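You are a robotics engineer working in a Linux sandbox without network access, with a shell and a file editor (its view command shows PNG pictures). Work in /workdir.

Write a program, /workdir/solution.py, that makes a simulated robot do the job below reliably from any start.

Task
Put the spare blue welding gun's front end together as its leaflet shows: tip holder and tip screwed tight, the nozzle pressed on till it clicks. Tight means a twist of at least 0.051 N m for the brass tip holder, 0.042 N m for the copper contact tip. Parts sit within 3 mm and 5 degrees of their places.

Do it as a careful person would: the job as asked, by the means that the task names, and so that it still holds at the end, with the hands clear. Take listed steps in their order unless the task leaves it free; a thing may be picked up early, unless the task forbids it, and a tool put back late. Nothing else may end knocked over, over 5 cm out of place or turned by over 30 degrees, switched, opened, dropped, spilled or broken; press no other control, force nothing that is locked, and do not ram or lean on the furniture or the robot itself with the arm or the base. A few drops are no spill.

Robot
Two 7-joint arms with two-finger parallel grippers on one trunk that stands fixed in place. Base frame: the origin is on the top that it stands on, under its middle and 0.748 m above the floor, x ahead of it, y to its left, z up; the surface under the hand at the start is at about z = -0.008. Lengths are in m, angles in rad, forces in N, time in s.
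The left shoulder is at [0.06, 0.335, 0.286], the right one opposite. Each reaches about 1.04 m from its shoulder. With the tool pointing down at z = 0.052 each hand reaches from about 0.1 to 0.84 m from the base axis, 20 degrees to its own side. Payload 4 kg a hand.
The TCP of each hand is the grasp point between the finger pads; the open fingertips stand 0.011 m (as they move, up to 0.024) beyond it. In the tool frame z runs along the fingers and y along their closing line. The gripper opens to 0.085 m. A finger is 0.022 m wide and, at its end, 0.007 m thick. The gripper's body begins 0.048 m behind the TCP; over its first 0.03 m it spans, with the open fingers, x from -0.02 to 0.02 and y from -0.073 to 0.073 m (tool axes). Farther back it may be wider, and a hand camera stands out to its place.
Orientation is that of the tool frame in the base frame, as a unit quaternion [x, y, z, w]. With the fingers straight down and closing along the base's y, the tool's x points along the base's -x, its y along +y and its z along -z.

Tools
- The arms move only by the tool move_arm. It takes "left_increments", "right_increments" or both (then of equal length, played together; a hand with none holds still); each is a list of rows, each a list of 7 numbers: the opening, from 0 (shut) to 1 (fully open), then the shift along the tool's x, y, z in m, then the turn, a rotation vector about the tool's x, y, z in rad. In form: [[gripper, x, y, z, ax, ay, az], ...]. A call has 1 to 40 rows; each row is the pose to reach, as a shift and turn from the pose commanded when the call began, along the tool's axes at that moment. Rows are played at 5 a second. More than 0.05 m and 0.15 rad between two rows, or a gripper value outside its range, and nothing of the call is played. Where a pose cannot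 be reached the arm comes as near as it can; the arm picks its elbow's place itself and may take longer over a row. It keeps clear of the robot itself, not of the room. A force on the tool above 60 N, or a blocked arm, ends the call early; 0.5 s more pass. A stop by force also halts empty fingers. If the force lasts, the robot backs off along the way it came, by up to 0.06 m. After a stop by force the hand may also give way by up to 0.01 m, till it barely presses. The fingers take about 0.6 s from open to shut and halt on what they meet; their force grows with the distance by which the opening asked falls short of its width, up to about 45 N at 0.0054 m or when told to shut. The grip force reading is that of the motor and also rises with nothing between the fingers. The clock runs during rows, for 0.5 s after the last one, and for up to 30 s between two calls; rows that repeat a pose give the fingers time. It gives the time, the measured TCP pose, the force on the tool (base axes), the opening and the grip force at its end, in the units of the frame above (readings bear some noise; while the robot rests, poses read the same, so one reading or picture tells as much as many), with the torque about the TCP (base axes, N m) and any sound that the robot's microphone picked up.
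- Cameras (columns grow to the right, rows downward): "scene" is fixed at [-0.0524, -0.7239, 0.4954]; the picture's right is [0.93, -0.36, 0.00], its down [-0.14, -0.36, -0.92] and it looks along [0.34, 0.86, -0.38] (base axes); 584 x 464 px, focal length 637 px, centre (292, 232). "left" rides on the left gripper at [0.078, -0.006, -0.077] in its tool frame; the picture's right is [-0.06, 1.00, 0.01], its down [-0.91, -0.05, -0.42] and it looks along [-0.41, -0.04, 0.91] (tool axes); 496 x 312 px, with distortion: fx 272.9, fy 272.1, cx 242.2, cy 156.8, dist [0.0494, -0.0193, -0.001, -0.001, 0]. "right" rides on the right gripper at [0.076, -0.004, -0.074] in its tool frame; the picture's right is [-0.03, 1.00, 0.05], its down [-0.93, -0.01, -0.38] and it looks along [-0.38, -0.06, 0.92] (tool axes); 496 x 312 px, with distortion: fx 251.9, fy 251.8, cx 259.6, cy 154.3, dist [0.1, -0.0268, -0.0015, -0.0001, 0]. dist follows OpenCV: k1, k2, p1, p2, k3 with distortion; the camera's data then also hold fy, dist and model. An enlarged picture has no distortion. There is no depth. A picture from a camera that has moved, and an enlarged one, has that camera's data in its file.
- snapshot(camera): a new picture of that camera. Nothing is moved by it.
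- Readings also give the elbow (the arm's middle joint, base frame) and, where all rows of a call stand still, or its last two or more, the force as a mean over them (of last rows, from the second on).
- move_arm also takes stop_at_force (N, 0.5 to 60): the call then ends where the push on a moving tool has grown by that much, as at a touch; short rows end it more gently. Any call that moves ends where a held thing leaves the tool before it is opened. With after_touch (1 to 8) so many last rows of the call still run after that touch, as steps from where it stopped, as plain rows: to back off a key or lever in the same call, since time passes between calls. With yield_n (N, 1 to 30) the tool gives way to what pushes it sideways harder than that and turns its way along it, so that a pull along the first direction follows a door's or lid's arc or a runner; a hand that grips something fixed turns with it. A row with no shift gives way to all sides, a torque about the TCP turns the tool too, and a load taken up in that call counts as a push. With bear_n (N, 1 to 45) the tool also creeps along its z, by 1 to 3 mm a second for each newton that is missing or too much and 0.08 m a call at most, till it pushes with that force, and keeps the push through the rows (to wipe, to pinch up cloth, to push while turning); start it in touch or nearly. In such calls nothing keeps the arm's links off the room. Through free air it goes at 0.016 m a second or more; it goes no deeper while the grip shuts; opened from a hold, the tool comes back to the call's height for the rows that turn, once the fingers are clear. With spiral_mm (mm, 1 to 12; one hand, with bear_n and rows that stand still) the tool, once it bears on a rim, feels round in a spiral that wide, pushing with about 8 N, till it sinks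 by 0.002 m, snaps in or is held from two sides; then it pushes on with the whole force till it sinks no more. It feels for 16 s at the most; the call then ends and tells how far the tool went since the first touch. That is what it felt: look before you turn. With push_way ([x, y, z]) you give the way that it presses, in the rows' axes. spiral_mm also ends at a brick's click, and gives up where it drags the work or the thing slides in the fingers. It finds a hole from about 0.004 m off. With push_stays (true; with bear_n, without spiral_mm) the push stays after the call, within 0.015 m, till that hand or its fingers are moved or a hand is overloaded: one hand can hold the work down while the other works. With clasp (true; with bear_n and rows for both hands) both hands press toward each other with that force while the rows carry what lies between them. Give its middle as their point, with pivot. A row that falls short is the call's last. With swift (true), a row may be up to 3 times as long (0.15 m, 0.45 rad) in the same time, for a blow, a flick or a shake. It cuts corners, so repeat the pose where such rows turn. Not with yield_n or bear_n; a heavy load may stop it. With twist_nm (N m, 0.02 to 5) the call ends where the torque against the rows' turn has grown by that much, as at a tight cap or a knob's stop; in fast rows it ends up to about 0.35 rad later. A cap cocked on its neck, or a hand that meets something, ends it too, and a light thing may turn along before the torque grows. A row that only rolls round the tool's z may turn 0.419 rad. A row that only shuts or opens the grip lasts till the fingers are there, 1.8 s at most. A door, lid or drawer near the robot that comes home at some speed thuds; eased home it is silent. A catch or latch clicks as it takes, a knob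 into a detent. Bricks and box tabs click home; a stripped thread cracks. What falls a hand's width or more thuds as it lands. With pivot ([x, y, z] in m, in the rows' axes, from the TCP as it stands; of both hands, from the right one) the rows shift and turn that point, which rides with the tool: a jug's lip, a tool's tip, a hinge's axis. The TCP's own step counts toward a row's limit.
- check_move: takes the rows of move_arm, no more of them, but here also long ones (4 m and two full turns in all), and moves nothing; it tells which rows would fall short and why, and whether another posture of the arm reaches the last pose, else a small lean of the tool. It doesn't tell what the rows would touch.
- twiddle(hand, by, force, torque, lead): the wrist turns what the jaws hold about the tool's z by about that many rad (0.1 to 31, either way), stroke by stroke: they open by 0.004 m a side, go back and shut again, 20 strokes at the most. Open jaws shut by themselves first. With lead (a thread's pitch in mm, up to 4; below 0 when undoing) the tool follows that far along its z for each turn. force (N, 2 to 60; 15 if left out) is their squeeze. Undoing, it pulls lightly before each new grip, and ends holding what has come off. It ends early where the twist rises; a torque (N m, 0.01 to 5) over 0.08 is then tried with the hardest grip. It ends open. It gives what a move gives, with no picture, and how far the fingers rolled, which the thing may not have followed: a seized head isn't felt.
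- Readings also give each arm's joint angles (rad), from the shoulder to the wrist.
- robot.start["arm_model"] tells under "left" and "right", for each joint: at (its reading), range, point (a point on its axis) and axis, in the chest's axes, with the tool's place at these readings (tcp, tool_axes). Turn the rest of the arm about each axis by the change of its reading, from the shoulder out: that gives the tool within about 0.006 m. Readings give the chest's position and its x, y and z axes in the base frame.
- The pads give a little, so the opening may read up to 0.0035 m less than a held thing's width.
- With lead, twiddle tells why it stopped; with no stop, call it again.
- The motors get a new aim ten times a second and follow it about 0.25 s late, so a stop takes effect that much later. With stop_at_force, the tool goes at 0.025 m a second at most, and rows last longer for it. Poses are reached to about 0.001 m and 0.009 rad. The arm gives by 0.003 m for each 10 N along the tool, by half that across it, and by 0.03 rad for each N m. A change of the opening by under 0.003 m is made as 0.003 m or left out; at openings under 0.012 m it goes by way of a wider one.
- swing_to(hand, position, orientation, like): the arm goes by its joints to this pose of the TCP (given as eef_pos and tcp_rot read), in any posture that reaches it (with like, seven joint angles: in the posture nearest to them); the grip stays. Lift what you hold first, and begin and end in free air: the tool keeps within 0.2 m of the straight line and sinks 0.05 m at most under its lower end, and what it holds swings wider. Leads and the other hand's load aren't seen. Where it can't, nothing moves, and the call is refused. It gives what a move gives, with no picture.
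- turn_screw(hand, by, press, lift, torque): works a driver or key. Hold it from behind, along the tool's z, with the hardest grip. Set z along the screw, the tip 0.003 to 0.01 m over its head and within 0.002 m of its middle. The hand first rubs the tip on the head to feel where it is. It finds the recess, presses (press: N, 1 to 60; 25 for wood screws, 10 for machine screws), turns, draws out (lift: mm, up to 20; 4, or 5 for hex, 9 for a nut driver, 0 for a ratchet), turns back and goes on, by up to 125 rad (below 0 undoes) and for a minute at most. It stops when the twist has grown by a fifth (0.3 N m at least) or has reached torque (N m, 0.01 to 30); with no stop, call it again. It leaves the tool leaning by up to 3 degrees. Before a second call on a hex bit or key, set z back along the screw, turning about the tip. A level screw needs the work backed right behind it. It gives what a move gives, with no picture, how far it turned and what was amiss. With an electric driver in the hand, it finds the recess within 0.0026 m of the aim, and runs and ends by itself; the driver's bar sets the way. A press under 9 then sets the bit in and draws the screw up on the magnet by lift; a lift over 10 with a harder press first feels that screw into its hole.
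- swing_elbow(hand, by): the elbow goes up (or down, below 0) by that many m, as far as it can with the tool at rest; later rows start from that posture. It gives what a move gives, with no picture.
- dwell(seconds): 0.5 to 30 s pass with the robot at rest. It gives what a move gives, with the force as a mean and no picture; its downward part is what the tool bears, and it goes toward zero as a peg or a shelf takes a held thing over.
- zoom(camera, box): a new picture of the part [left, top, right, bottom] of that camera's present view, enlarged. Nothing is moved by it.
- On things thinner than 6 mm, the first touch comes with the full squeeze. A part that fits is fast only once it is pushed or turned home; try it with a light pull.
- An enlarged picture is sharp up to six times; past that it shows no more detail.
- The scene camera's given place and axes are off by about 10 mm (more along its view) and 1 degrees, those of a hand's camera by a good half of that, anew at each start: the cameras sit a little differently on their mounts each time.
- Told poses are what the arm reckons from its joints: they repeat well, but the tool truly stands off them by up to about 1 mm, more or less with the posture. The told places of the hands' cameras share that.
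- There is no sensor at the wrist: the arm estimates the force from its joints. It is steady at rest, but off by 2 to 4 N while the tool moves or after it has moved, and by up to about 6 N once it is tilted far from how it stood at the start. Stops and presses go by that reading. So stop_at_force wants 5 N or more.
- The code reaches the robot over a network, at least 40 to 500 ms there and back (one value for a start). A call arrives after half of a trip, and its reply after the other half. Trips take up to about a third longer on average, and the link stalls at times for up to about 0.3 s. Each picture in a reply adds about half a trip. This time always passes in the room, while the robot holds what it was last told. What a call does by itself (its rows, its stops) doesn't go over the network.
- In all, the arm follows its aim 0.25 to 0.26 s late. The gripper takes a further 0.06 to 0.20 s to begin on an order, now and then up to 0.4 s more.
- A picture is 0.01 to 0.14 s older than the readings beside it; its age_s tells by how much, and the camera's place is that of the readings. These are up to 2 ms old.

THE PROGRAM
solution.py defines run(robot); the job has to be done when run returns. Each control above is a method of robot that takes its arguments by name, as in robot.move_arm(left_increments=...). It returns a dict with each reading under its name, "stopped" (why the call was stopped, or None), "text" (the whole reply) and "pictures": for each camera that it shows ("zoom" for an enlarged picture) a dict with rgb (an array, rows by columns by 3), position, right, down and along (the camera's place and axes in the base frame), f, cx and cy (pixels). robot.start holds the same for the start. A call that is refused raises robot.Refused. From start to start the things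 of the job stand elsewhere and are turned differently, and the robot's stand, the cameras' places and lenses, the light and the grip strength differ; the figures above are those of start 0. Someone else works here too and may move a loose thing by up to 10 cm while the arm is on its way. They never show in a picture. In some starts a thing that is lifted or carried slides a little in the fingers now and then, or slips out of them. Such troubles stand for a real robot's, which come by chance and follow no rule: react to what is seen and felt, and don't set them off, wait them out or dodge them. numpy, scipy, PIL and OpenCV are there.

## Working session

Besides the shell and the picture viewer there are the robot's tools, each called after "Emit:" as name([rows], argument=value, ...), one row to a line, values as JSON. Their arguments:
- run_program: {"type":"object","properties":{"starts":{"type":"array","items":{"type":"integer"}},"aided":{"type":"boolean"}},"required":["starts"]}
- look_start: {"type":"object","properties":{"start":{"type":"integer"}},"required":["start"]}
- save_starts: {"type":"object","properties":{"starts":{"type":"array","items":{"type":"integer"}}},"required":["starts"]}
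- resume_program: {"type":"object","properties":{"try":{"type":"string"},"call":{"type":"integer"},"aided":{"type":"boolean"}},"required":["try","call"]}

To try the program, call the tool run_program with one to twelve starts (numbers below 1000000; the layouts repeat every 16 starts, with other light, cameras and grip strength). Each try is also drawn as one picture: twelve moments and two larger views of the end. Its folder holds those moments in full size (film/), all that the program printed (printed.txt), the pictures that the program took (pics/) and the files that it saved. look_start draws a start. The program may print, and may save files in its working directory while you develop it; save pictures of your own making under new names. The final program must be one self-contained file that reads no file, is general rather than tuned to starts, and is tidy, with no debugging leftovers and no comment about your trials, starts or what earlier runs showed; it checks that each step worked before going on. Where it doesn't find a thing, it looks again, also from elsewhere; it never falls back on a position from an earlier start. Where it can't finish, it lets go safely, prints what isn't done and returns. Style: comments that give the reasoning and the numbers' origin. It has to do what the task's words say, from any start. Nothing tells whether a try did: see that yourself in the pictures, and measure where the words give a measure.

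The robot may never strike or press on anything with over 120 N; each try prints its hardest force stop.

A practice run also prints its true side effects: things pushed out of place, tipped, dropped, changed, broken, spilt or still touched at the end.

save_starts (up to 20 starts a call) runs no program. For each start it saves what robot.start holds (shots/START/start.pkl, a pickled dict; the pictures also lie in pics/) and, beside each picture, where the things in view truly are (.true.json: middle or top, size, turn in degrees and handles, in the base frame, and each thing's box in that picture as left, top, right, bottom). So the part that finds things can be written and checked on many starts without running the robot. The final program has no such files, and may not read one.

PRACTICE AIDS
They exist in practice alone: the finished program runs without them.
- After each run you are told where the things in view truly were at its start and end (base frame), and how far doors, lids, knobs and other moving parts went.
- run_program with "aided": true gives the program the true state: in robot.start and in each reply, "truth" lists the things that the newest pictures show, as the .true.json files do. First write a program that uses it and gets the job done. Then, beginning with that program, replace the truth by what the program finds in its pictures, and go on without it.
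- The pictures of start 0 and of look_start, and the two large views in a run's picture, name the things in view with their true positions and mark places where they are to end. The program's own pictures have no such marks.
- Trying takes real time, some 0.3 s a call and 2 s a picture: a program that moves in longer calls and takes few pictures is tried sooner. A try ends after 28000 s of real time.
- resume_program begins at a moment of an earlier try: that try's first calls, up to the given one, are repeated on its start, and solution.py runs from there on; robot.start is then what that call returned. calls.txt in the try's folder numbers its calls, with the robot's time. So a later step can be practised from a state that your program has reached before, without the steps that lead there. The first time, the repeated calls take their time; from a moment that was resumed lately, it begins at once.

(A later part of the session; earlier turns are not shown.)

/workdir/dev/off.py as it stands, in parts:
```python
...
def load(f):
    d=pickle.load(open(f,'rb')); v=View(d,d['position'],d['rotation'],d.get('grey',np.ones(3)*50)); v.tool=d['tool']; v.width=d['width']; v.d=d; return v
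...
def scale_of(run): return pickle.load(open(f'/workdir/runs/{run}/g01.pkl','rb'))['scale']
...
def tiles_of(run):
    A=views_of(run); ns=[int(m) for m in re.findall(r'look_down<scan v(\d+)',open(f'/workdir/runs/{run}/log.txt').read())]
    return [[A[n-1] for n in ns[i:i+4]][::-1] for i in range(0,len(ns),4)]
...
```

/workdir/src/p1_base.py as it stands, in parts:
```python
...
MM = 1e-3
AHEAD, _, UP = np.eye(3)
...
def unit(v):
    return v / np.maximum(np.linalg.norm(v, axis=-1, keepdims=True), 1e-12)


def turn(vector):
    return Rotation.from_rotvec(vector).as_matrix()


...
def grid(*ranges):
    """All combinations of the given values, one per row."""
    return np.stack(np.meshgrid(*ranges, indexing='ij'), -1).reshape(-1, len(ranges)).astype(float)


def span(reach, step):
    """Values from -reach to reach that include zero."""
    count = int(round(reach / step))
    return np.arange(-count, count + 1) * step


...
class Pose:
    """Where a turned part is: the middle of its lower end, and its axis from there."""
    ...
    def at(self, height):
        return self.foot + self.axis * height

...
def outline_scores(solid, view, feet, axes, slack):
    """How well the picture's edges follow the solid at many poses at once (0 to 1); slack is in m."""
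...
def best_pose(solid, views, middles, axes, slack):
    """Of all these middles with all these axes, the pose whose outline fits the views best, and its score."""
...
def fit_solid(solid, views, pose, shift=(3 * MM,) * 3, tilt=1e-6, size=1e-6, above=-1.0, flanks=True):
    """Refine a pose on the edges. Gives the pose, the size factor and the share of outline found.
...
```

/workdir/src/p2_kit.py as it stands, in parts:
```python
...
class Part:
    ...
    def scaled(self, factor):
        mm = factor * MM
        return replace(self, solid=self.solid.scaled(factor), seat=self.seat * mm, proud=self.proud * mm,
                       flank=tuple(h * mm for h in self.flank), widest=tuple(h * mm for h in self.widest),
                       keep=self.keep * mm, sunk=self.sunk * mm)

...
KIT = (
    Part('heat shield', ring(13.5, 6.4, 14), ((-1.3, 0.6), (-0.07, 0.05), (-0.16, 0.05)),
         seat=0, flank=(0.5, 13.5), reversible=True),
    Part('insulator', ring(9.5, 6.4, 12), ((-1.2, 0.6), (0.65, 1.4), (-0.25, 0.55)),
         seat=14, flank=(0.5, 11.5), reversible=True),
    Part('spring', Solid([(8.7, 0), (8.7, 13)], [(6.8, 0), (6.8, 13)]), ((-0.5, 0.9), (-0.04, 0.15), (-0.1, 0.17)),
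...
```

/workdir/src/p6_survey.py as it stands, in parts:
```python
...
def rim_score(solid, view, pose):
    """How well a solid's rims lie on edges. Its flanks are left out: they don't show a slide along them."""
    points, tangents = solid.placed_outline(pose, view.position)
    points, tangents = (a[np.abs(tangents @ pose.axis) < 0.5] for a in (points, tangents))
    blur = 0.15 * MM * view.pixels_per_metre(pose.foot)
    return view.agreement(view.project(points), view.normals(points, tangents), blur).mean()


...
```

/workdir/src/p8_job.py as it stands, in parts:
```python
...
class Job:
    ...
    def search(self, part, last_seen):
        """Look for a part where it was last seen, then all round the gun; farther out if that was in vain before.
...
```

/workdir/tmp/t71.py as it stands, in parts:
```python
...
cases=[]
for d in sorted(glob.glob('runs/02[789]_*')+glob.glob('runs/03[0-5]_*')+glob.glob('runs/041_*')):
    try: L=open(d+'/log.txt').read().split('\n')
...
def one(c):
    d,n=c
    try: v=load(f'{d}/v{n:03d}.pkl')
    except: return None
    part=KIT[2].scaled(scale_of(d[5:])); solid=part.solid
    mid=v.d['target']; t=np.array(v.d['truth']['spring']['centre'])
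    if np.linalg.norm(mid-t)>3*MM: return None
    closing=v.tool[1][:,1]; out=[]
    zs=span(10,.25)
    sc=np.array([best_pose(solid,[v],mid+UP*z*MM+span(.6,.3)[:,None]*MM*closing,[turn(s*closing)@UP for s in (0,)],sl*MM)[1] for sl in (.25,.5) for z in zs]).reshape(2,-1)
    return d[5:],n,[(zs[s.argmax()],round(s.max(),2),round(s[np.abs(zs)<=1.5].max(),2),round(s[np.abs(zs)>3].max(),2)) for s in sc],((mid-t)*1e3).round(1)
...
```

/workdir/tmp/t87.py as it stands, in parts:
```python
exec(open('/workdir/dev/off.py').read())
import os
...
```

```bash
cd /workdir && cat > tmp/t88.py <<'E'
exec(open('dev/off.py').read())
from multiprocessing import Pool
cv2.setNumThreads(1)
cases=[]
for d in sorted(glob.glob('runs/02[89]_*')+glob.glob('runs/03[0-5]_*')+glob.glob('runs/04*_*')):
    try: L=open(d+'/log.txt').read().split('\n')
    except: continue
    for a,b in zip(L,L[1:]):
        m=re.search(r'# hold ([a-z ]+?) (\[|unseen).*toolgap \[(.*?)\] tilt (\d+)',b)
        if m and m.group(1)!='spring' and np.linalg.norm(np.array(m.group(3).split(),float))<40: cases.append((d,int(re.search(r'v(\d+)$',a.strip()).group(1)),m.group(1),int(m.group(4)),np.array(m.group(3).split(),float)))
def one(c):
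    d,n,name,tilt,gap=c
    try: v=load(f'{d}/v{n:03d}.pkl'); k=scale_of(d[5:])
    except: return None
    part=[p for p in KIT if p.name==name][0].scaled(k); solid=part.solid
    middle=v.d['target']; closing=v.tool[1][:,1]; pose=Pose(middle-UP*solid.height/2,UP); truth=middle-v.tool[1]@gap*MM
    across = unit(np.cross(closing, middle - v.position))
    middles = middle + grid(span(10, 0.25), span(0.3, 0.3), span(10, 2)) * MM @ [across, closing, np.cross(across, closing)]
    seeds = sorted((best_pose(solid, [v], middles, [turn(s * closing) @ UP], 0.25 * MM) for s in span(0.25, 0.05)), key=lambda seed: -seed[1])
    down=middle+grid(np.arange(-2,10+.3*solid.height/MM,.25),span(.6,.3),span(1,.5))*MM@[-UP,closing,np.cross(UP,closing)]
    sl=best_pose(solid,[v],down,[UP],.4*MM)
    out=[]
    for seed,sc in [(pose,0),sl]+seeds[:4]:
        f=fit_solid(solid,[v],seed,(10*MM,)*3,.05,flanks=False)[0]; e=(f.at(solid.height/2)-truth)*1e3
        out.append((sc,rim_score(solid,v,f),outline_scores(solid,v,f.foot[None],f.axis,.2*MM)[0],e@np.cross(UP,closing),e[2],np.cross(UP,f.axis)@closing))
    return d[5:],n,name,tilt,gap,np.array(out)
with Pool(2) as p: R=[r for r in p.map(one,cases) if r]
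pickle.dump(R,open('tmp/hold.pkl','wb')); print(len(cases),len(R))
E
time OMP_NUM_THREADS=1 python3 tmp/t88.py
cat > tmp/t89.py <<'E'
import pickle,numpy as np
np.set_printoptions(suppress=True,linewidth=170,precision=2)
R=pickle.load(open('/workdir/tmp/hold.pkl','rb'))
R=[r for r in R if not(r[3]>60 and r[2] in('contact tip',)) and not 30<r[3]<150]
def bad(r,k):
    o=r[5][k]; t=np.radians(min(r[3],180-r[3])); return np.hypot(o[3],o[4])>4.5 or abs(abs(o[5])-t)>.06
for w in (0,.5,1):
  for ma,mb in ((1.15,0),(1.15,1),(1.15,1.15),(1.3,1.15),(1.3,1.3),(1.5,1.3),(2,1.8),(9,8)):
    B=[r for r in R if bad(r,np.argmax((r[5][:,1]*(1-w)+w*r[5][:,2])*[ma,mb,1,1,1,1]))]
    print(w,ma,mb,len(B),[f'{r[0][1:3]}_{r[0][9:]}:{r[1]}{r[2][0]}' for r in B][:12])
E
python3 tmp/t89.py
```

```text
808 808
0 1.15 0 15 ['29_95:139n', '32_80:112c', '32_80:118c', '43_172:164c', '43_172:165c', '43_172:194n', '43_172:195n', '43_172:196n', '43_172:197n', '43_172:201n', '43_172:202n', '43_172:203n']
0 1.15 1 14 ['29_95:139n', '32_80:112c', '32_80:118c', '43_172:164c', '43_172:165c', '43_172:195n', '43_172:196n', '43_172:197n', '43_172:201n', '43_172:202n', '43_172:203n', '43_172:204n']
0 1.15 1.15 16 ['29_80:113c', '29_95:139n', '29_95:143n', '29_95:144n', '32_80:112c', '32_80:118c', '43_172:165c', '43_172:195n', '43_172:196n', '43_172:197n', '43_172:201n', '43_172:202n']
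0 1.3 1.15 15 ['29_95:139n', '29_95:143n', '29_95:144n', '32_80:112c', '32_80:118c', '43_172:165c', '43_172:195n', '43_172:196n', '43_172:197n', '43_172:201n', '43_172:202n', '43_172:203n']
0 1.3 1.3 16 ['29_80:113c', '29_95:139n', '29_95:143n', '29_95:144n', '32_80:112c', '32_80:118c', '43_172:165c', '43_172:195n', '43_172:196n', '43_172:197n', '43_172:201n', '43_172:202n']
0 1.5 1.3 15 ['29_95:139n', '29_95:143n', '29_95:144n', '32_80:112c', '32_80:118c', '43_172:165c', '43_172:195n', '43_172:196n', '43_172:197n', '43_172:201n', '43_172:202n', '43_172:203n']
0 2 1.8 15 ['29_95:139n', '29_95:143n', '29_95:144n', '32_80:112c', '32_80:118c', '43_172:165c', '43_172:195n', '43_172:196n', '43_172:197n', '43_172:201n', '43_172:202n', '43_172:203n']
0 9 8 15 ['29_95:139n', '29_95:143n', '29_95:144n', '32_80:112c', '32_80:118c', '43_172:165c', '43_172:195n', '43_172:196n', '43_172:197n', '43_172:201n', '43_172:202n', '43_172:203n']
0.5 1.15 0 20 ['29_95:137n', '29_95:138n', '29_95:139n', '29_95:143n', '32_80:112c', '32_80:118c', '32_97:121n', '41_99:124c', '42_151:121n', '43_172:165c', '43_172:194n', '43_172:195n']
0.5 1.15 1 19 ['29_95:137n', '29_95:138n', '29_95:139n', '29_95:143n', '32_80:112c', '32_80:118c', '32_97:121n', '41_99:124c', '42_151:121n', '43_172:165c', '43_172:195n', '43_172:196n']
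0.5 1.15 1.15 21 ['29_80:113c', '29_95:137n', '29_95:138n', '29_95:139n', '29_95:143n', '29_95:144n', '32_80:112c', '32_80:118c', '32_97:121n', '32_99:303c', '41_99:124c', '43_172:165c']
0.5 1.3 1.15 16 ['29_95:139n', '29_95:143n', '29_95:144n', '32_80:112c', '32_80:118c', '41_99:124c', '43_172:165c', '43_172:195n', '43_172:196n', '43_172:197n', '43_172:201n', '43_172:202n']
0.5 1.3 1.3 18 ['29_80:113c', '29_95:139n', '29_95:143n', '29_95:144n', '32_80:112c', '32_80:118c', '32_99:303c', '41_99:124c', '43_172:165c', '43_172:195n', '43_172:196n', '43_172:197n']
0.5 1.5 1.3 16 ['29_95:139n', '29_95:143n', '29_95:144n', '32_80:112c', '32_80:118c', '41_99:124c', '43_172:165c', '43_172:195n', '43_172:196n', '43_172:197n', '43_172:201n', '43_172:202n']
0.5 2 1.8 16 ['29_95:139n', '29_95:143n', '29_95:144n', '32_80:112c', '32_80:118c', '41_99:124c', '43_172:165c', '43_172:195n', '43_172:196n', '43_172:197n', '43_172:201n', '43_172:202n']
0.5 9 8 16 ['29_95:139n', '29_95:143n', '29_95:144n', '32_80:112c', '32_80:118c', '41_99:124c', '43_172:165c', '43_172:195n', '43_172:196n', '43_172:197n', '43_172:201n', '43_172:202n']
1 1.15 0 74 ['28_66:94t', '28_66:95t', '28_66:119c', '28_66:120c', '28_70:113c', '28_70:114c', '28_72:114c', '28_72:115c', '28_73:119c', '28_77:96d', '28_77:97d', '28_77:107c']
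1 1.15 1 74 ['28_66:94t', '28_66:95t', '28_66:119c', '28_66:120c', '28_70:113c', '28_70:114c', '28_72:114c', '28_72:115c', '28_73:119c', '28_77:96d', '28_77:97d', '28_77:107c']
1 1.15 1.15 63 ['28_66:94t', '28_66:95t', '28_66:119c', '28_70:113c', '28_70:114c', '28_72:114c', '28_72:115c', '28_73:119c', '28_77:96d', '28_77:97d', '28_77:107c', '29_80:113c']
1 1.3 1.15 35 ['28_66:94t', '28_70:113c', '28_70:114c', '28_72:114c', '28_72:115c', '29_84:123c', '29_88:144c', '29_91:123c', '29_91:124c', '29_95:137n', '29_95:138n', '29_95:139n']
1 1.3 1.3 34 ['28_66:94t', '28_70:113c', '28_70:114c', '28_72:114c', '28_72:115c', '29_80:113c', '29_84:123c', '29_88:144c', '29_88:158n', '29_91:123c', '29_91:124c', '29_95:137n']
1 1.5 1.3 19 ['29_84:123c', '29_95:139n', '29_95:143n', '29_95:144n', '32_80:112c', '32_80:118c', '32_99:303c', '41_99:124c', '42_137:123c', '43_172:165c', '43_172:195n', '43_172:196n']
1 2 1.8 17 ['29_95:139n', '29_95:143n', '29_95:144n', '32_80:112c', '32_80:118c', '32_99:303c', '41_99:124c', '43_172:165c', '43_172:195n', '43_172:196n', '43_172:197n', '43_172:201n']
1 9 8 17 ['29_95:139n', '29_95:143n', '29_95:144n', '32_80:112c', '32_80:118c', '32_99:303c', '41_99:124c', '43_172:165c', '43_172:195n', '43_172:196n', '43_172:197n', '43_172:201n']
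real	2m29.198s
user	4m51.945s
sys	0m1.038s
```

```bash
cd /workdir && cat >> tmp/t89.py <<'E'
print()
for r in R:
    if (r[0][1:3],r[0][9:],r[1]) in (('29','95',137),('29','95',138),('29','95',139),('32','80',112),('43','172',194),('43','172',164),('29','80',113)) or (r[2]=='nozzle' and r[4][2]<-10 and '70' in r[0]): print(r[:5]); print(r[5][:4])
R0=pickle.load(open('/workdir/tmp/hold.pkl','rb'))
for n in dict.fromkeys(r[0+2] for r in R0):
    S=sorted((round(r[5][:,1].max(),2),r[0][1:3]+'_'+r[0][9:],r[1]) for r in R0 if r[2]==n); print(n,np.median([s[0] for s in S]),' '.join('%.2f(%s:%d)'%s for s in S[:14]))
E
python3 tmp/t89.py | tail -n +26
```

```text
('028_start70', 127, 'nozzle', 0, array([  0.5,  -0.4, -15.3]))
[[ 0.    0.05  0.08  0.17 12.83  0.03]
 [ 0.47  0.63  0.51  0.78  1.99 -0.01]
 [ 0.44  0.63  0.51  0.78  1.99 -0.01]
 [ 0.34  0.63  0.51  0.79  2.   -0.01]]
('029_start80', 113, 'contact tip', 0, array([ 0.7,  0.3, -2. ]))
[[ 0.    0.36  0.36  2.21  3.89 -0.03]
 [ 0.41  0.38  0.37  2.26  4.15 -0.04]
 [ 0.36  0.37  0.36  2.8   4.69 -0.04]
 [ 0.35  0.38  0.37  2.08  3.97 -0.04]]
('029_start95', 137, 'nozzle', 0, array([ 0.7, -0.2, -0.6]))
[[ 0.    0.23  0.21 -0.01 -0.83 -0.02]
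 [ 0.24  0.23  0.22 -0.21  0.28  0.  ]
 [ 0.24  0.23  0.29 -6.65 -2.61  0.15]
 [ 0.24  0.23  0.29 -5.41 -3.43  0.1 ]]
('029_start95', 138, 'nozzle', 0, array([ 0.5, -0.1,  0.2]))
[[ 0.    0.19  0.19 -0.11 -0.72  0.  ]
 [ 0.22  0.19  0.2  -0.1  -0.42  0.01]
 [ 0.25  0.18  0.26 -4.97 -4.52  0.09]
 [ 0.24  0.18  0.27 -6.41 -3.33  0.15]]
('029_start95', 139, 'nozzle', 8, array([2.2, 0.1, 5.1]))
[[ 0.    0.16  0.19  3.19 -4.53 -0.  ]
 [ 0.19  0.16  0.14  3.83 -4.21 -0.01]
 [ 0.23  0.16  0.24 -5.04 -3.85  0.23]
 [ 0.22  0.14  0.2  -0.13 -1.16  0.11]]
('032_start80', 112, 'contact tip', 0, array([ 0.8,  0.4, -1.1]))
[[ 0.    0.37  0.36  3.02  3.66 -0.03]
 [ 0.38  0.37  0.36  3.02  3.66 -0.03]
 [ 0.35  0.38  0.36  3.58  4.4  -0.04]
 [ 0.34  0.37  0.36  3.02  3.66 -0.03]]
('043_start172', 164, 'contact tip', 1, array([-1.5,  0. , -1.4]))
[[ 0.    0.2   0.29 -0.25  1.66  0.04]
 [ 0.36  0.25  0.3   0.82  0.91  0.01]
 [ 0.35  0.11  0.3  -5.08  2.93 -0.23]
 [ 0.32  0.17  0.3  -3.92  2.84 -0.07]]
('043_start172', 194, 'nozzle', 0, array([  1.1,  -0.2, -22.1]))
[[ 0.    0.05  0.09  0.71 20.73  0.04]
 [ 0.43  0.6   0.47  1.29  1.51 -0.  ]
 [ 0.21  0.24  0.18 -5.86  8.78  0.29]
 [ 0.18  0.19  0.16 -0.98 15.43  0.22]]
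heat shield 0.605 0.45(41_99:54) 0.46(29_88:86) 0.46(35_99:54) 0.46(41_132:50) 0.47(41_132:49) 0.48(35_99:53) 0.49(29_83:50) 0.49(41_135:49) 0.49(41_99:53) 0.50(32_97:50) 0.50(41_141:58) 0.50(42_149:58) 0.51(29_88:87) 0.51(35_115:54)
insulator 0.62 0.49(41_131:64) 0.50(41_131:65) 0.53(29_88:97) 0.53(29_88:98) 0.53(41_133:72) 0.54(41_133:71) 0.55(28_72:68) 0.55(28_78:72) 0.55(42_130:60) 0.55(42_143:61) 0.55(42_143:62) 0.56(28_72:67) 0.56(28_78:73) 0.56(29_83:60)
tip holder 0.46 0.34(28_66:95) 0.35(28_66:94) 0.37(42_140:87) 0.38(41_135:146) 0.38(42_151:83) 0.39(29_87:96) 0.39(32_99:190) 0.39(41_134:132) 0.39(41_136:104) 0.39(42_140:86) 0.39(43_166:110) 0.40(42_142:94) 0.40(42_146:99) 0.41(29_80:88)
diffuser 0.59 0.25(35_99:128) 0.35(35_99:121) 0.36(35_99:123) 0.38(35_99:122) 0.39(32_99:223) 0.41(28_66:109) 0.41(35_99:127) 0.43(28_66:108) 0.43(35_99:120) 0.44(32_99:242) 0.50(42_143:98) 0.51(42_130:97) 0.51(42_143:97) 0.52(29_93:106)
contact tip 0.35 0.16(43_166:160) 0.18(43_166:165) 0.19(43_166:221) 0.20(43_166:161) 0.21(43_166:155) 0.21(43_166:156) 0.21(43_166:166) 0.23(43_166:173) 0.24(43_162:136) 0.25(43_166:174) 0.25(43_166:222) 0.26(43_172:163) 0.26(43_172:164) 0.27(43_172:165)
nozzle 0.49 0.10(43_172:197) 0.14(43_172:201) 0.15(28_66:162) 0.15(28_73:133) 0.15(28_78:134) 0.15(43_172:204) 0.16(28_76:169) 0.16(28_78:133) 0.16(29_95:139) 0.16(41_141:130) 0.16(43_172:196) 0.17(32_97:121) 0.17(32_97:122) 0.18(28_76:168)
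```

```bash
cd /workdir && cat > tmp/t90.py <<'E'
exec(open('/workdir/tmp/t89.py').read().split('for w in')[0])
for ma,mb in ((.04,.02),(.06,.04),(.08,.06),(.1,.08)):
    B=[r for r in R if bad(r,np.argmax(r[5][:,1]+[ma,mb,0,0,0,0]))]
    print(ma,mb,len(B),[f'{r[0][1:3]}_{r[0][9:]}:{r[1]}{r[2][0]}' for r in B][:8],[(f'{r[0][1:3]}_{r[0][9:]}:{r[1]}{r[2][0]}',int(np.argmax(r[5][:,1]+[ma,mb,0,0,0,0]))) for r in R if np.argmax(r[5][:,1]+[ma,mb,0,0,0,0]) and '172' not in r[0]])
E
python3 tmp/t90.py; sed -n 940,947p runs/043_start166/log.txt | cut -c1-200;  grep -h "spiral" runs/0[34]*/log.txt -A1 | cut -c1-330 | head -40
```

```text
0.04 0.02 14 ['29_95:139n', '29_95:144n', '32_80:112c', '32_80:118c', '43_172:165c', '43_172:195n', '43_172:196n', '43_172:197n'] [('28_70:88t', 1), ('28_70:89t', 1), ('28_70:103d', 1), ('28_70:127n', 1), ('28_71:122t', 1), ('28_76:129t', 1), ('28_76:130t', 1), ('28_78:108d', 1), ('29_69:96t', 1), ('29_69:97t', 1), ('29_83:99d', 1), ('29_83:100d', 1), ('29_84:112d', 1), ('29_84:113d', 1), ('29_90:97d', 2), ('29_90:155n', 1), ('29_91:49h', 1), ('29_91:68i', 4), ('29_93:142n', 1), ('29_95:143n', 2), ('29_95:144n', 1), ('32_80:117c', 1), ('32_96:83t', 1), ('32_97:96d', 1), ('32_97:97d', 1), ('35_100:68i', 1), ('35_100:69i', 1), ('35_100:96t', 1), ('35_104:84i', 1), ('35_104:121d', 1), ('35_104:145n', 1), ('35_104:146n', 1), ('35_115:97t', 1), ('35_99:86t', 1), ('41_129:100d', 1), ('41_131:64i', 1), ('41_131:100d', 1), ('41_134:145d', 1), ('41_135:189n', 2), ('41_141:115c', 1), ('41_99:113d', 1), ('41_99:143n', 1), ('42_128:82t', 1), ('42_140:53h', 1), ('42_140:100d', 1), ('42_140:125n', 1), ('42_140:126n', 1), ('42_143:108c', 1), ('42_143:122n', 1), ('42_151:61i', 1), ('42_151:96d', 1), ('42_155:60i', 1), ('42_155:61i', 1), ('43_161:110t', 1), ('43_161:124d',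 1), ('43_161:125d', 1), ('43_166:110t', 1), ('43_166:251c', 1), ('43_169:132c', 1), ('43_169:138c', 1)]
0.06 0.04 15 ['29_95:139n', '29_95:143n', '29_95:144n', '32_80:112c', '32_80:118c', '43_172:165c', '43_172:195n', '43_172:196n'] [('28_70:88t', 1), ('28_70:89t', 1), ('28_70:103d', 1), ('28_70:127n', 1), ('28_71:122t', 1), ('28_76:129t', 1), ('28_76:130t', 1), ('28_78:108d', 1), ('29_69:96t', 1), ('29_69:97t', 1), ('29_83:99d', 1), ('29_83:100d', 1), ('29_84:112d', 1), ('29_84:113d', 1), ('29_90:97d', 2), ('29_90:155n', 1), ('29_91:49h', 1), ('29_91:68i', 4), ('29_93:142n', 1), ('29_95:143n', 1), ('29_95:144n', 1), ('32_80:117c', 1), ('32_96:83t', 1), ('32_97:96d', 1), ('32_97:97d', 1), ('35_100:68i', 1), ('35_100:69i', 1), ('35_100:96t', 1), ('35_104:84i', 1), ('35_104:121d', 1), ('35_104:145n', 1), ('35_104:146n', 1), ('35_115:97t', 1), ('35_99:86t', 1), ('41_129:100d', 1), ('41_131:64i', 1), ('41_131:100d', 1), ('41_134:145d', 1), ('41_135:189n', 2), ('41_141:115c', 1), ('41_99:113d', 1), ('41_99:143n', 1), ('42_128:82t', 1), ('42_140:53h', 1), ('42_140:100d', 1), ('42_140:125n', 1), ('42_140:126n', 1), ('42_143:108c', 1), ('42_143:122n', 1), ('42_151:61i', 1), ('42_151:96d', 1), ('42_155:60i', 1), ('42_155:61i', 1), ('43_161:110t', 1), ('43_161:124d', 1), ('43_161:125d', 1), ('43_166:110t', 1), ('43_166:251c', 1), ('43_169:132c', 1), ('43_169:138c', 1)]
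0.08 0.06 15 ['29_95:139n', '29_95:143n', '29_95:144n', '32_80:112c', '32_80:118c', '43_172:165c', '43_172:195n', '43_172:196n'] [('28_70:88t', 1), ('28_70:89t', 1), ('28_70:103d', 1), ('28_70:127n', 1), ('28_71:122t', 1), ('28_76:129t', 1), ('28_76:130t', 1), ('28_78:108d', 1), ('29_69:96t', 1), ('29_69:97t', 1), ('29_83:99d', 1), ('29_83:100d', 1), ('29_84:112d', 1), ('29_84:113d', 1), ('29_90:97d', 2), ('29_90:155n', 1), ('29_91:49h', 1), ('29_91:68i', 4), ('29_93:142n', 1), ('29_95:143n', 1), ('29_95:144n', 1), ('32_80:117c', 1), ('32_96:83t', 1), ('32_97:96d', 1), ('32_97:97d', 1), ('35_100:68i', 1), ('35_100:69i', 1), ('35_100:96t', 1), ('35_104:84i', 1), ('35_104:121d', 1), ('35_104:145n', 1), ('35_104:146n', 1), ('35_115:97t', 1), ('35_99:86t', 1), ('41_129:100d', 1), ('41_131:64i', 1), ('41_131:100d', 1), ('41_134:145d', 1), ('41_135:189n', 2), ('41_141:115c', 1), ('41_99:113d', 1), ('41_99:143n', 1), ('42_128:82t', 1), ('42_140:53h', 1), ('42_140:100d', 1), ('42_140:125n', 1), ('42_140:126n', 1), ('42_143:108c', 1), ('42_143:122n', 1), ('42_151:61i', 1), ('42_151:96d', 1), ('42_155:60i', 1), ('42_155:61i', 1), ('43_161:110t', 1), ('43_161:124d', 1), ('43_161:125d', 1), ('43_166:110t', 1), ('43_166:251c', 1), ('43_169:132c', 1), ('43_169:138c', 1)]
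0.1 0.08 15 ['29_95:139n', '29_95:143n', '29_95:144n', '32_80:112c', '32_80:118c', '43_172:165c', '43_172:195n', '43_172:196n'] [('28_70:88t', 1), ('28_70:89t', 1), ('28_70:103d', 1), ('28_70:127n', 1), ('28_71:122t', 1), ('28_76:129t', 1), ('28_76:130t', 1), ('28_78:108d', 1), ('29_69:96t', 1), ('29_69:97t', 1), ('29_83:99d', 1), ('29_83:100d', 1), ('29_84:112d', 1), ('29_84:113d', 1), ('29_90:97d', 2), ('29_90:155n', 1), ('29_91:49h', 1), ('29_91:68i', 4), ('29_93:142n', 1), ('29_95:143n', 1), ('29_95:144n', 1), ('32_80:117c', 1), ('32_96:83t', 1), ('32_97:96d', 1), ('32_97:97d', 1), ('35_100:68i', 1), ('35_100:69i', 1), ('35_100:96t', 1), ('35_104:84i', 1), ('35_104:121d', 1), ('35_104:145n', 1), ('35_104:146n', 1), ('35_115:97t', 1), ('35_99:86t', 1), ('41_129:100d', 1), ('41_131:64i', 1), ('41_131:100d', 1), ('41_134:145d', 1), ('41_135:189n', 2), ('41_141:115c', 1), ('41_99:113d', 1), ('41_99:143n', 1), ('42_128:82t', 1), ('42_140:53h', 1), ('42_140:100d', 1), ('42_140:125n', 1), ('42_140:126n', 1), ('42_143:108c', 1), ('42_143:122n', 1), ('42_151:61i', 1), ('42_151:96d', 1), ('42_155:60i', 1), ('42_155:61i', 1), ('43_161:110t', 1), ('43_161:124d', 1), ('43_161:125d', 1), ('43_166:110t', 1), ('43_166:251c', 1), ('43_169:132c', 1), ('43_169:138c', 1)]
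  # hold contact tip [ 1.7485  0.     -2.358 ] -0.0036 toolgap [ 4.7 -1.6 -6. ] tilt 178
745 1358.2 move_ r lower<put_on_neck {'stop_at_force': 10.0} [238.4, 277.1, 192.8] F [2.4, 6.7, 6.9] w 9.6  {'stops so far': 2}
  # lowered contact tip short 1.8663 gap [ 1.4 -6.6 -3.1] tilt 178
746 1360.3 move_ r release<put_on_neck  [238.7, 276.9, 190.7] F [2.1, 7.9, 5.0] w 19.6  {'stops so far': 2}
747 1361.7 move_ r release<put_on_neck  [238.1, 276.4, 219.0] F [2.1, 8.3, 4.6] w 19.6  {'stops so far': 2}
  # TIGHT ROUTE -33.5931 0.2188 -33.7161 1 1
748 swing_to REFUSED it found no way there; nothing moved
  # TROUBLE contact tip swing_to was refused: it found no way there; nothing moved
240 414.9 move_ l put_on_neck<fit {'bear_n': 10.0, 'spiral_mm': 2.5} [315.7, 42.2, 177.8] F [0.5, -0.3, 1.7] w 17.5 stopped in row 4 (left hand): it sank and bears again, or is held from two  {'the left tool went since the first touch': [0.004, -0.0012, -0.0101]}
  # lowered spring short 5.889 gap [-68.6 238.5 151.5] tilt 0
--
383 704.5 move_ l put_on_neck<fit {'bear_n': 10.0, 'spiral_mm': 2.5} [278.3, 34.8, 205.7] F [-3.3, -3.9, 8.0] w 9.6  {'the left tool went since the first touch': [0.0002, 0.0002, -0.0004]}
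  # lowered contact tip short 1.9291 gap [ 0.3 -1.1  1.6] tilt 0
--
629 1353.6 move_ l put_on_neck<fit {'bear_n': 10.0, 'spiral_mm': 2.5} [277.4, -165.4, 200.4] F [-0.9, -0.5, 0.8] w 21.1 stopped in row 4 (left hand): it sank and bears again, or is held from two  {'the left tool went since the first touch': [-0.0062, -0.0019, -0.0057]}
  # lowered diffuser short 12.7941 gap [ 7.5  4.2 -2.3] tilt 90
--
644 1389.4 move_ l put_on_neck<fit {'bear_n': 10.0, 'spiral_mm': 2.5} [292.9, -156.3, 203.6] F [-0.4, -2.2, 7.5] w 21.1  {'the left tool went since the first touch': [0.0054, 0.0043, -0.0039]}
  # lowered diffuser short 15.6969 gap [ 2.5  1.8 -5.1] tilt 90
--
402 1000.9 move_ r put_on_neck<fit {'bear_n': 10.0, 'spiral_mm': 2.5} [272.7, -170.1, 153.2] F [0.9, -0.9, 3.2] w 21.1 stopped in row 4 (right hand): it sank and bears again, or is held from two {'the right tool went since the first touch': [-0.006, -0.0039, -0.0506]}
  # lowered diffuser short -34.7555 gap [ 8.7  4.8 -2.4] tilt 91
--
266 530.2 move_ r put_on_neck<fit {'bear_n': 10.0, 'spiral_mm': 2.5} [304.5, 53.2, 176.0] F [1.3, 1.4, 1.2] w 18.0 stopped in row 4 (right hand): it sank and bears again, or is held from two {'the right tool went since the first touch': [-0.0023, -0.005, -0.0104]}
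  # lowered spring short 6.553 gap [-3.6 -6.7 -6.1] tilt 21
--
497 915.2 move_ l put_on_neck<fit {'bear_n': 10.0, 'spiral_mm': 2.5} [254.5, 329.0, 111.5] F [0.8, 1.0, 4.1] w 9.6  {'the left tool went since the first touch': [0.0081, 0.0051, -0.0796]}
  # lowered contact tip short -76.2623 gap [-2. -7.  4.] tilt 176
--
513 945.9 move_ l put_on_neck<fit {'bear_n': 10.0, 'spiral_mm': 2.5} [250.3, 330.8, 111.4] F [2.3, 1.2, 4.5] w 9.6  {'the left tool went since the first touch': [0.0039, 0.0077, -0.0797], 'stops so far': 1}
  # lowered contact tip short -76.7295 gap [-1.3 -6.8  3.3] tilt 175
--
448 831.6 move_ l put_on_neck<fit {'bear_n': 10.0, 'spiral_mm': 2.5} [270.4, 17.5, 186.9] F [-2.8, 1.1, -0.2] w 6.0 stopped in row 4 (left hand): the held thing left the tool; the commanded p {'the left tool went since the first touch': [0.0009, 0.0047, -0.0109]}
  # TROUBLE contact tip it slipped out of the fingers
--
671 1478.4 move_ r put_on_neck<fit {'bear_n': 10.0, 'spiral_mm': 2.5} [273.8, 77.0, 261.1] F [1.4, -1.4, -2.6] w 26.0 stopped in row 4 (right hand): it sank and bears again, or is held from two {'the right tool went since the first touch': [0.0011, 0.0001, -0.0201]}
  # lowered nozzle short 39.6725 gap [ 2.6 -2.8 21.1] tilt 7
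--
686 1502.2 move_ r put_on_neck<fit {'bear_n': 10.0, 'spiral_mm': 2.5} [273.2, 74.8, 240.0] F [2.0, -2.5, 0.1] w 25.2 stopped in row 4 (right hand): it sank and bears again, or is held from two {'the right tool went since the first touch': [0.0007, -0.0028, -0.0175]}
  # lowered nozzle short 18.1148 gap [ 2.1 -4.9 20.5] tilt 6
```

```bash
cd /workdir && sed -n 912,965p runs/043_start166/log.txt | grep -v zoom | cut -c1-260; grep -H "TIGHT ROUTE\|REFUSED" runs/04[1-3]*/log.txt | cut -c6-150 | grep -v "ROUTE -0.1 "
```

```text
  # measure contact tip 0.3094 [-1.8 -0.6  0.3] [ 0.9957 -0.0925  0.    ] gap [-1.8 -0.6 -0. ] tilt 90
  # fitted gap [-1.9 -0.5 -0.2] tilt 90
  # grasp contact tip right cost 1.9379 room 0.5598 w 0.0099 0.0179 az 3.0455 lean 0.1396 mid [ 5.2198  0.     22.1686] True
  # plan 28 True 1.193
725 1326.7 move_ r pick_up<fit  [132.7, 137.9, 68.1] F [1.4, 1.0, -0.1] w 17.0  {'stops so far': 2}
726 1329.7 move_ r pick_up<fit {'stop_at_force': 10.0} [126.3, 138.6, 18.1] F [-0.3, 1.8, 1.2] w 17.0  {'stops so far': 2}
727 1332.1 move_ r pick_up<fit  [126.3, 138.7, 18.2] F [-0.3, 2.0, 1.0] w 9.6  {'stops so far': 2}
728 1333.7 move_ r pick_up<fit  [126.5, 139.5, 40.2] F [-0.4, 1.5, -0.3] w 9.6  {'stops so far': 2}
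  # TIGHT ROUTE -5.52 0.07 -15.4609 1 1
729 1335.4 move_ r travel<put_on_neck  [126.4, 138.3, 70.1] F [0.3, 1.3, -0.5] w 9.6  {'stops so far': 2}
730 1338.2 swing r travel<put_on_neck  [11.9, 85.2, 70.5] F [0.6, 2.1, 0.2] w 9.6  {'stops so far': 2}
731 1341.0 swing r travel<put_on_neck  [-33.4, 138.2, 125.3] F [2.2, 3.9, 2.1] w 9.6  {'stops so far': 2}
732 1343.5 swing r travel<put_on_neck  [53.3, 222.8, 163.8] F [1.9, 6.8, 3.8] w 9.6  {'stops so far': 2}
733 1346.0 swing r travel<put_on_neck  [239.0, 228.9, 153.1] F [2.5, 7.7, 3.9] w 9.6  {'stops so far': 2}
734 1347.0 move_ r travel<put_on_neck  [238.5, 229.2, 153.0] F [2.7, 7.5, 4.2] w 9.6  {'stops so far': 2}
735 1348.6 move_ r views_round<measure_neck  [198.1, 233.1, 182.6] F [3.0, 9.0, 3.6] w 9.6  {'stops so far': 2}
737 1350.6 move_ r views_round<measure_neck  [278.8, 233.3, 181.9] F [2.7, 8.4, 4.6] w 9.6  {'stops so far': 2}
739 1352.2 move_ r views_round<measure_neck  [239.0, 229.2, 152.3] F [1.9, 8.0, 3.9] w 9.6  {'stops so far': 2}
  # neck 0.2688 0.4068 [-0.  -1.6 -2. ] [-0.1299 -2.1149 -2.3172]
  # hold contact tip [ 1.0161 -0.     -5.7143] -0.0423 toolgap [ 4.  -1.1 -0.8] tilt 180
  # slid toolgap [ 5.  -1.1 -6.5] tilt 180
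742 1354.2 move_ r put_on_neck<fit  [238.4, 228.9, 204.5] F [2.8, 8.5, 2.9] w 9.6  {'stops so far': 2}
743 1356.0 move_ r put_on_neck<fit  [238.6, 277.0, 204.4] F [3.1, 9.2, 3.8] w 9.6  {'stops so far': 2}
  # hold contact tip [ 1.7485  0.     -2.358 ] -0.0036 toolgap [ 4.7 -1.6 -6. ] tilt 178
745 1358.2 move_ r lower<put_on_neck {'stop_at_force': 10.0} [238.4, 277.1, 192.8] F [2.4, 6.7, 6.9] w 9.6  {'stops so far': 2}
  # lowered contact tip short 1.8663 gap [ 1.4 -6.6 -3.1] tilt 178
746 1360.3 move_ r release<put_on_neck  [238.7, 276.9, 190.7] F [2.1, 7.9, 5.0] w 19.6  {'stops so far': 2}
747 1361.7 move_ r release<put_on_neck  [238.1, 276.4, 219.0] F [2.1, 8.3, 4.6] w 19.6  {'stops so far': 2}
  # TIGHT ROUTE -33.5931 0.2188 -33.7161 1 1
748 swing_to REFUSED it found no way there; nothing moved
  # TROUBLE contact tip swing_to was refused: it found no way there; nothing moved
749 1363.4 move_ r travel<withdraw  [238.1, 276.6, 249.2] F [1.6, 8.3, 3.2] w 19.6  {'stops so far': 2}
750 1366.0 swing r travel<withdraw  [400.2, 175.2, 377.1] F [1.0, 8.0, 5.0] w 19.6  {'stops so far': 2}
751 1368.7 swing r travel<withdraw  [450.4, -49.1, 393.0] F [2.5, 7.9, 2.9] w 19.6  {'stops so far': 2}
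752 1371.4 swing r travel<withdraw  [450.2, -373.2, 365.7] F [0.5, 4.6, 1.0] w 19.6  {'stops so far': 2}
753 1374.2 swing r travel<withdraw  [236.2, -672.2, 420.8] F [-0.7, 2.3, -0.5] w 19.6  {'stops so far': 2}
754 1375.2 move_ r travel<withdraw  [236.5, -672.1, 420.5] F [-0.9, 2.4, -0.5] w 19.6  {'stops so far': 2}
755 1377.7 swing l travel<find_on_neck  [332.1, 462.9, 328.3] F [0.2, -0.2, 1.3] w 85.1  {'stops so far': 2}
756 1380.1 swing l travel<find_on_neck  [246.4, 292.3, 241.7] F [-0.4, 0.3, 0.5] w 85.1  {'stops so far': 2}
757 1381.1 move_ l travel<find_on_neck  [246.8, 292.5, 241.8] F [-0.4, 0.2, 0.7] w 85.1  {'stops so far': 2}
758 1382.5 move_ l find_on_neck<drive_home  [246.8, 292.6, 241.7] F [-0.4, 0.3, 0.6] w 50.3  {'stops so far': 2}
759 1384.2 move_ l views_round<find_on_neck  [209.0, 260.4, 247.8] F [0.4, 1.0, 1.6] w 50.3  {'stops so far': 2}
761 1386.2 move_ l views_round<find_on_neck  [226.9, 337.9, 247.6] F [-0.4, 0.2, 0.8] w 50.3  {'stops so far': 2}
763 1388.0 move_ l views_round<find_on_neck  [246.7, 292.2, 241.8] F [-0.9, 1.3, 0.1] w 50.3  {'stops so far': 2}
  # on neck contact tip 0.0642 -0.1195 excess 2.6382 [ 0.05   -0.05    0.9975] gap [  -8.4 -324.8  186.2] tilt 90
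765 1390.6 swing l travel<look_down  [315.2, 315.3, 360.1] F [-1.8, 0.8, 0.8] w 50.3  {'stops so far': 2}
041_start128/log.txt:  # TIGHT ROUTE -2.1287 0.297 0.6629 1 -2.1287
041_start130/log.txt:  # TIGHT ROUTE -2.1088 0.305 0.2319 1 -2.1088
041_start130/log.txt:  # TIGHT ROUTE -1.6256 0.2066 1.0 1 -1.6256
041_start130/log.txt:  # TIGHT ROUTE -1.6256 0.2066 1.0 -1.6256 1
041_start133/log.txt:  # TIGHT ROUTE -0.1091 0.421 -0.1091 1 1
041_start133/log.txt:  # TIGHT ROUTE -1.6595 0.42 -1.2487 1 -0.4182
041_start133/log.txt:  # TIGHT ROUTE -0.708 0.45 -0.708 0.2303 1
041_start133/log.txt:  # TIGHT ROUTE -0.3928 0.39 1.0 -0.3928 1
041_start133/log.txt:  # TIGHT ROUTE -0.5813 0.42 -0.585 1 1
041_start133/log.txt:  # TIGHT ROUTE -2.031 0.4349 -2.031 0.7884 1
041_start133/log.txt:  # TIGHT ROUTE -0.9461 0.4024 0.8001 1 -0.9461
041_start133/log.txt:  # TIGHT ROUTE -0.1132 0.4374 -0.1132 1 1
041_start133/log.txt:  # TIGHT ROUTE -0.553 0.4452 -0.553 1 1
041_start134/log.txt:  # TIGHT ROUTE -2.4661 0.45 -1.6489 -0.8172 1
041_start134/log.txt:  # TIGHT ROUTE -0.0251 0.45 1.0 1 -0.0251
041_start134/log.txt:  # TIGHT ROUTE -4.5392 0.45 -2.684 -1.8553 1
041_start135/log.txt:  # TIGHT ROUTE -0.1303 0.2772 1.0 1 -0.1303
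041_start136/log.txt:  # TIGHT ROUTE -0.7968 0.4268 -0.7968 1 1
041_start139/log.txt:  # TIGHT ROUTE -1.486 0.1817 0.8243 -1.486 1
041_start141/log.txt:  # TIGHT ROUTE -2.5396 0.3781 -9 1 -inf
041_start99/log.txt:  # TIGHT ROUTE -9 0.4321 -9 1 1
041_start99/log.txt:  # TIGHT ROUTE -9 0.3984 -9 0.9841 -inf
042_start138/log.txt:  # TIGHT ROUTE -0.4866 0.45 0.7614 1 -0.4866
042_start138/log.txt:  # TIGHT ROUTE -6.5919 0.45 -3.6916 -2.9003 1
042_start138/log.txt:  # TIGHT ROUTE -1.0549 0.1701 1.0 -1.0549 1
042_start149/log.txt:  # TIGHT ROUTE -1.4969 0.3083 -1.5763 1 1
042_start149/log.txt:  # TIGHT ROUTE -0.2433 0.4463 -0.2433 1 1
043_start163/log.txt:409 swing_to REFUSED it found no way there; nothing moved
043_start163/log.txt:  # TIGHT ROUTE -0.1659 0.2444 0.6102 -0.1659 1
043_start163/log.txt:  # TIGHT ROUTE -0.1932 0.45 -0.1932 1 1
043_start163/log.txt:  # TIGHT ROUTE -0.4171 0.36 -0.4522 1 1
043_start163/log.txt:  # TIGHT ROUTE -0.2246 0.45 -0.2246 1 1
043_start163/log.txt:  # TIGHT ROUTE -0.6389 0.39 -0.7485 1 1
043_start163/log.txt:  # TIGHT ROUTE -0.5531 0.39 -0.5732 1 1
043_start163/log.txt:  # TIGHT ROUTE -1.0861 0.39 -1.1195 1 1
043_start166/log.txt:  # TIGHT ROUTE -3.7367 0.4436 -3.7367 1 1
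043_start166/log.txt:  # TIGHT ROUTE -7.8247 0.1742 -14.0954 1 1
043_start166/log.txt:  # TIGHT ROUTE -24.9052 0.4204 -24.9052 1 1
043_start166/log.txt:  # TIGHT ROUTE -5.52 0.07 -15.4609 1 1
043_start166/log.txt:  # TIGHT ROUTE -33.5931 0.2188 -33.7161 1 1
043_start166/log.txt:748 swing_to REFUSED it found no way there; nothing moved
043_start169/log.txt:  # TIGHT ROUTE -0.0722 0.36 -0.0974 1 1
043_start170/log.txt:  # TIGHT ROUTE -1.8717 0.36 -1.9012 1 1
043_start170/log.txt:  # TIGHT ROUTE -1.8693 0.42 -1.8752 1 1
043_start172/log.txt:  # TIGHT ROUTE -0.06 0.3302 0.528 -0.06 1
043_start174/log.txt:  # TIGHT ROUTE -0.4 0.42 -0.4338 1 1
```

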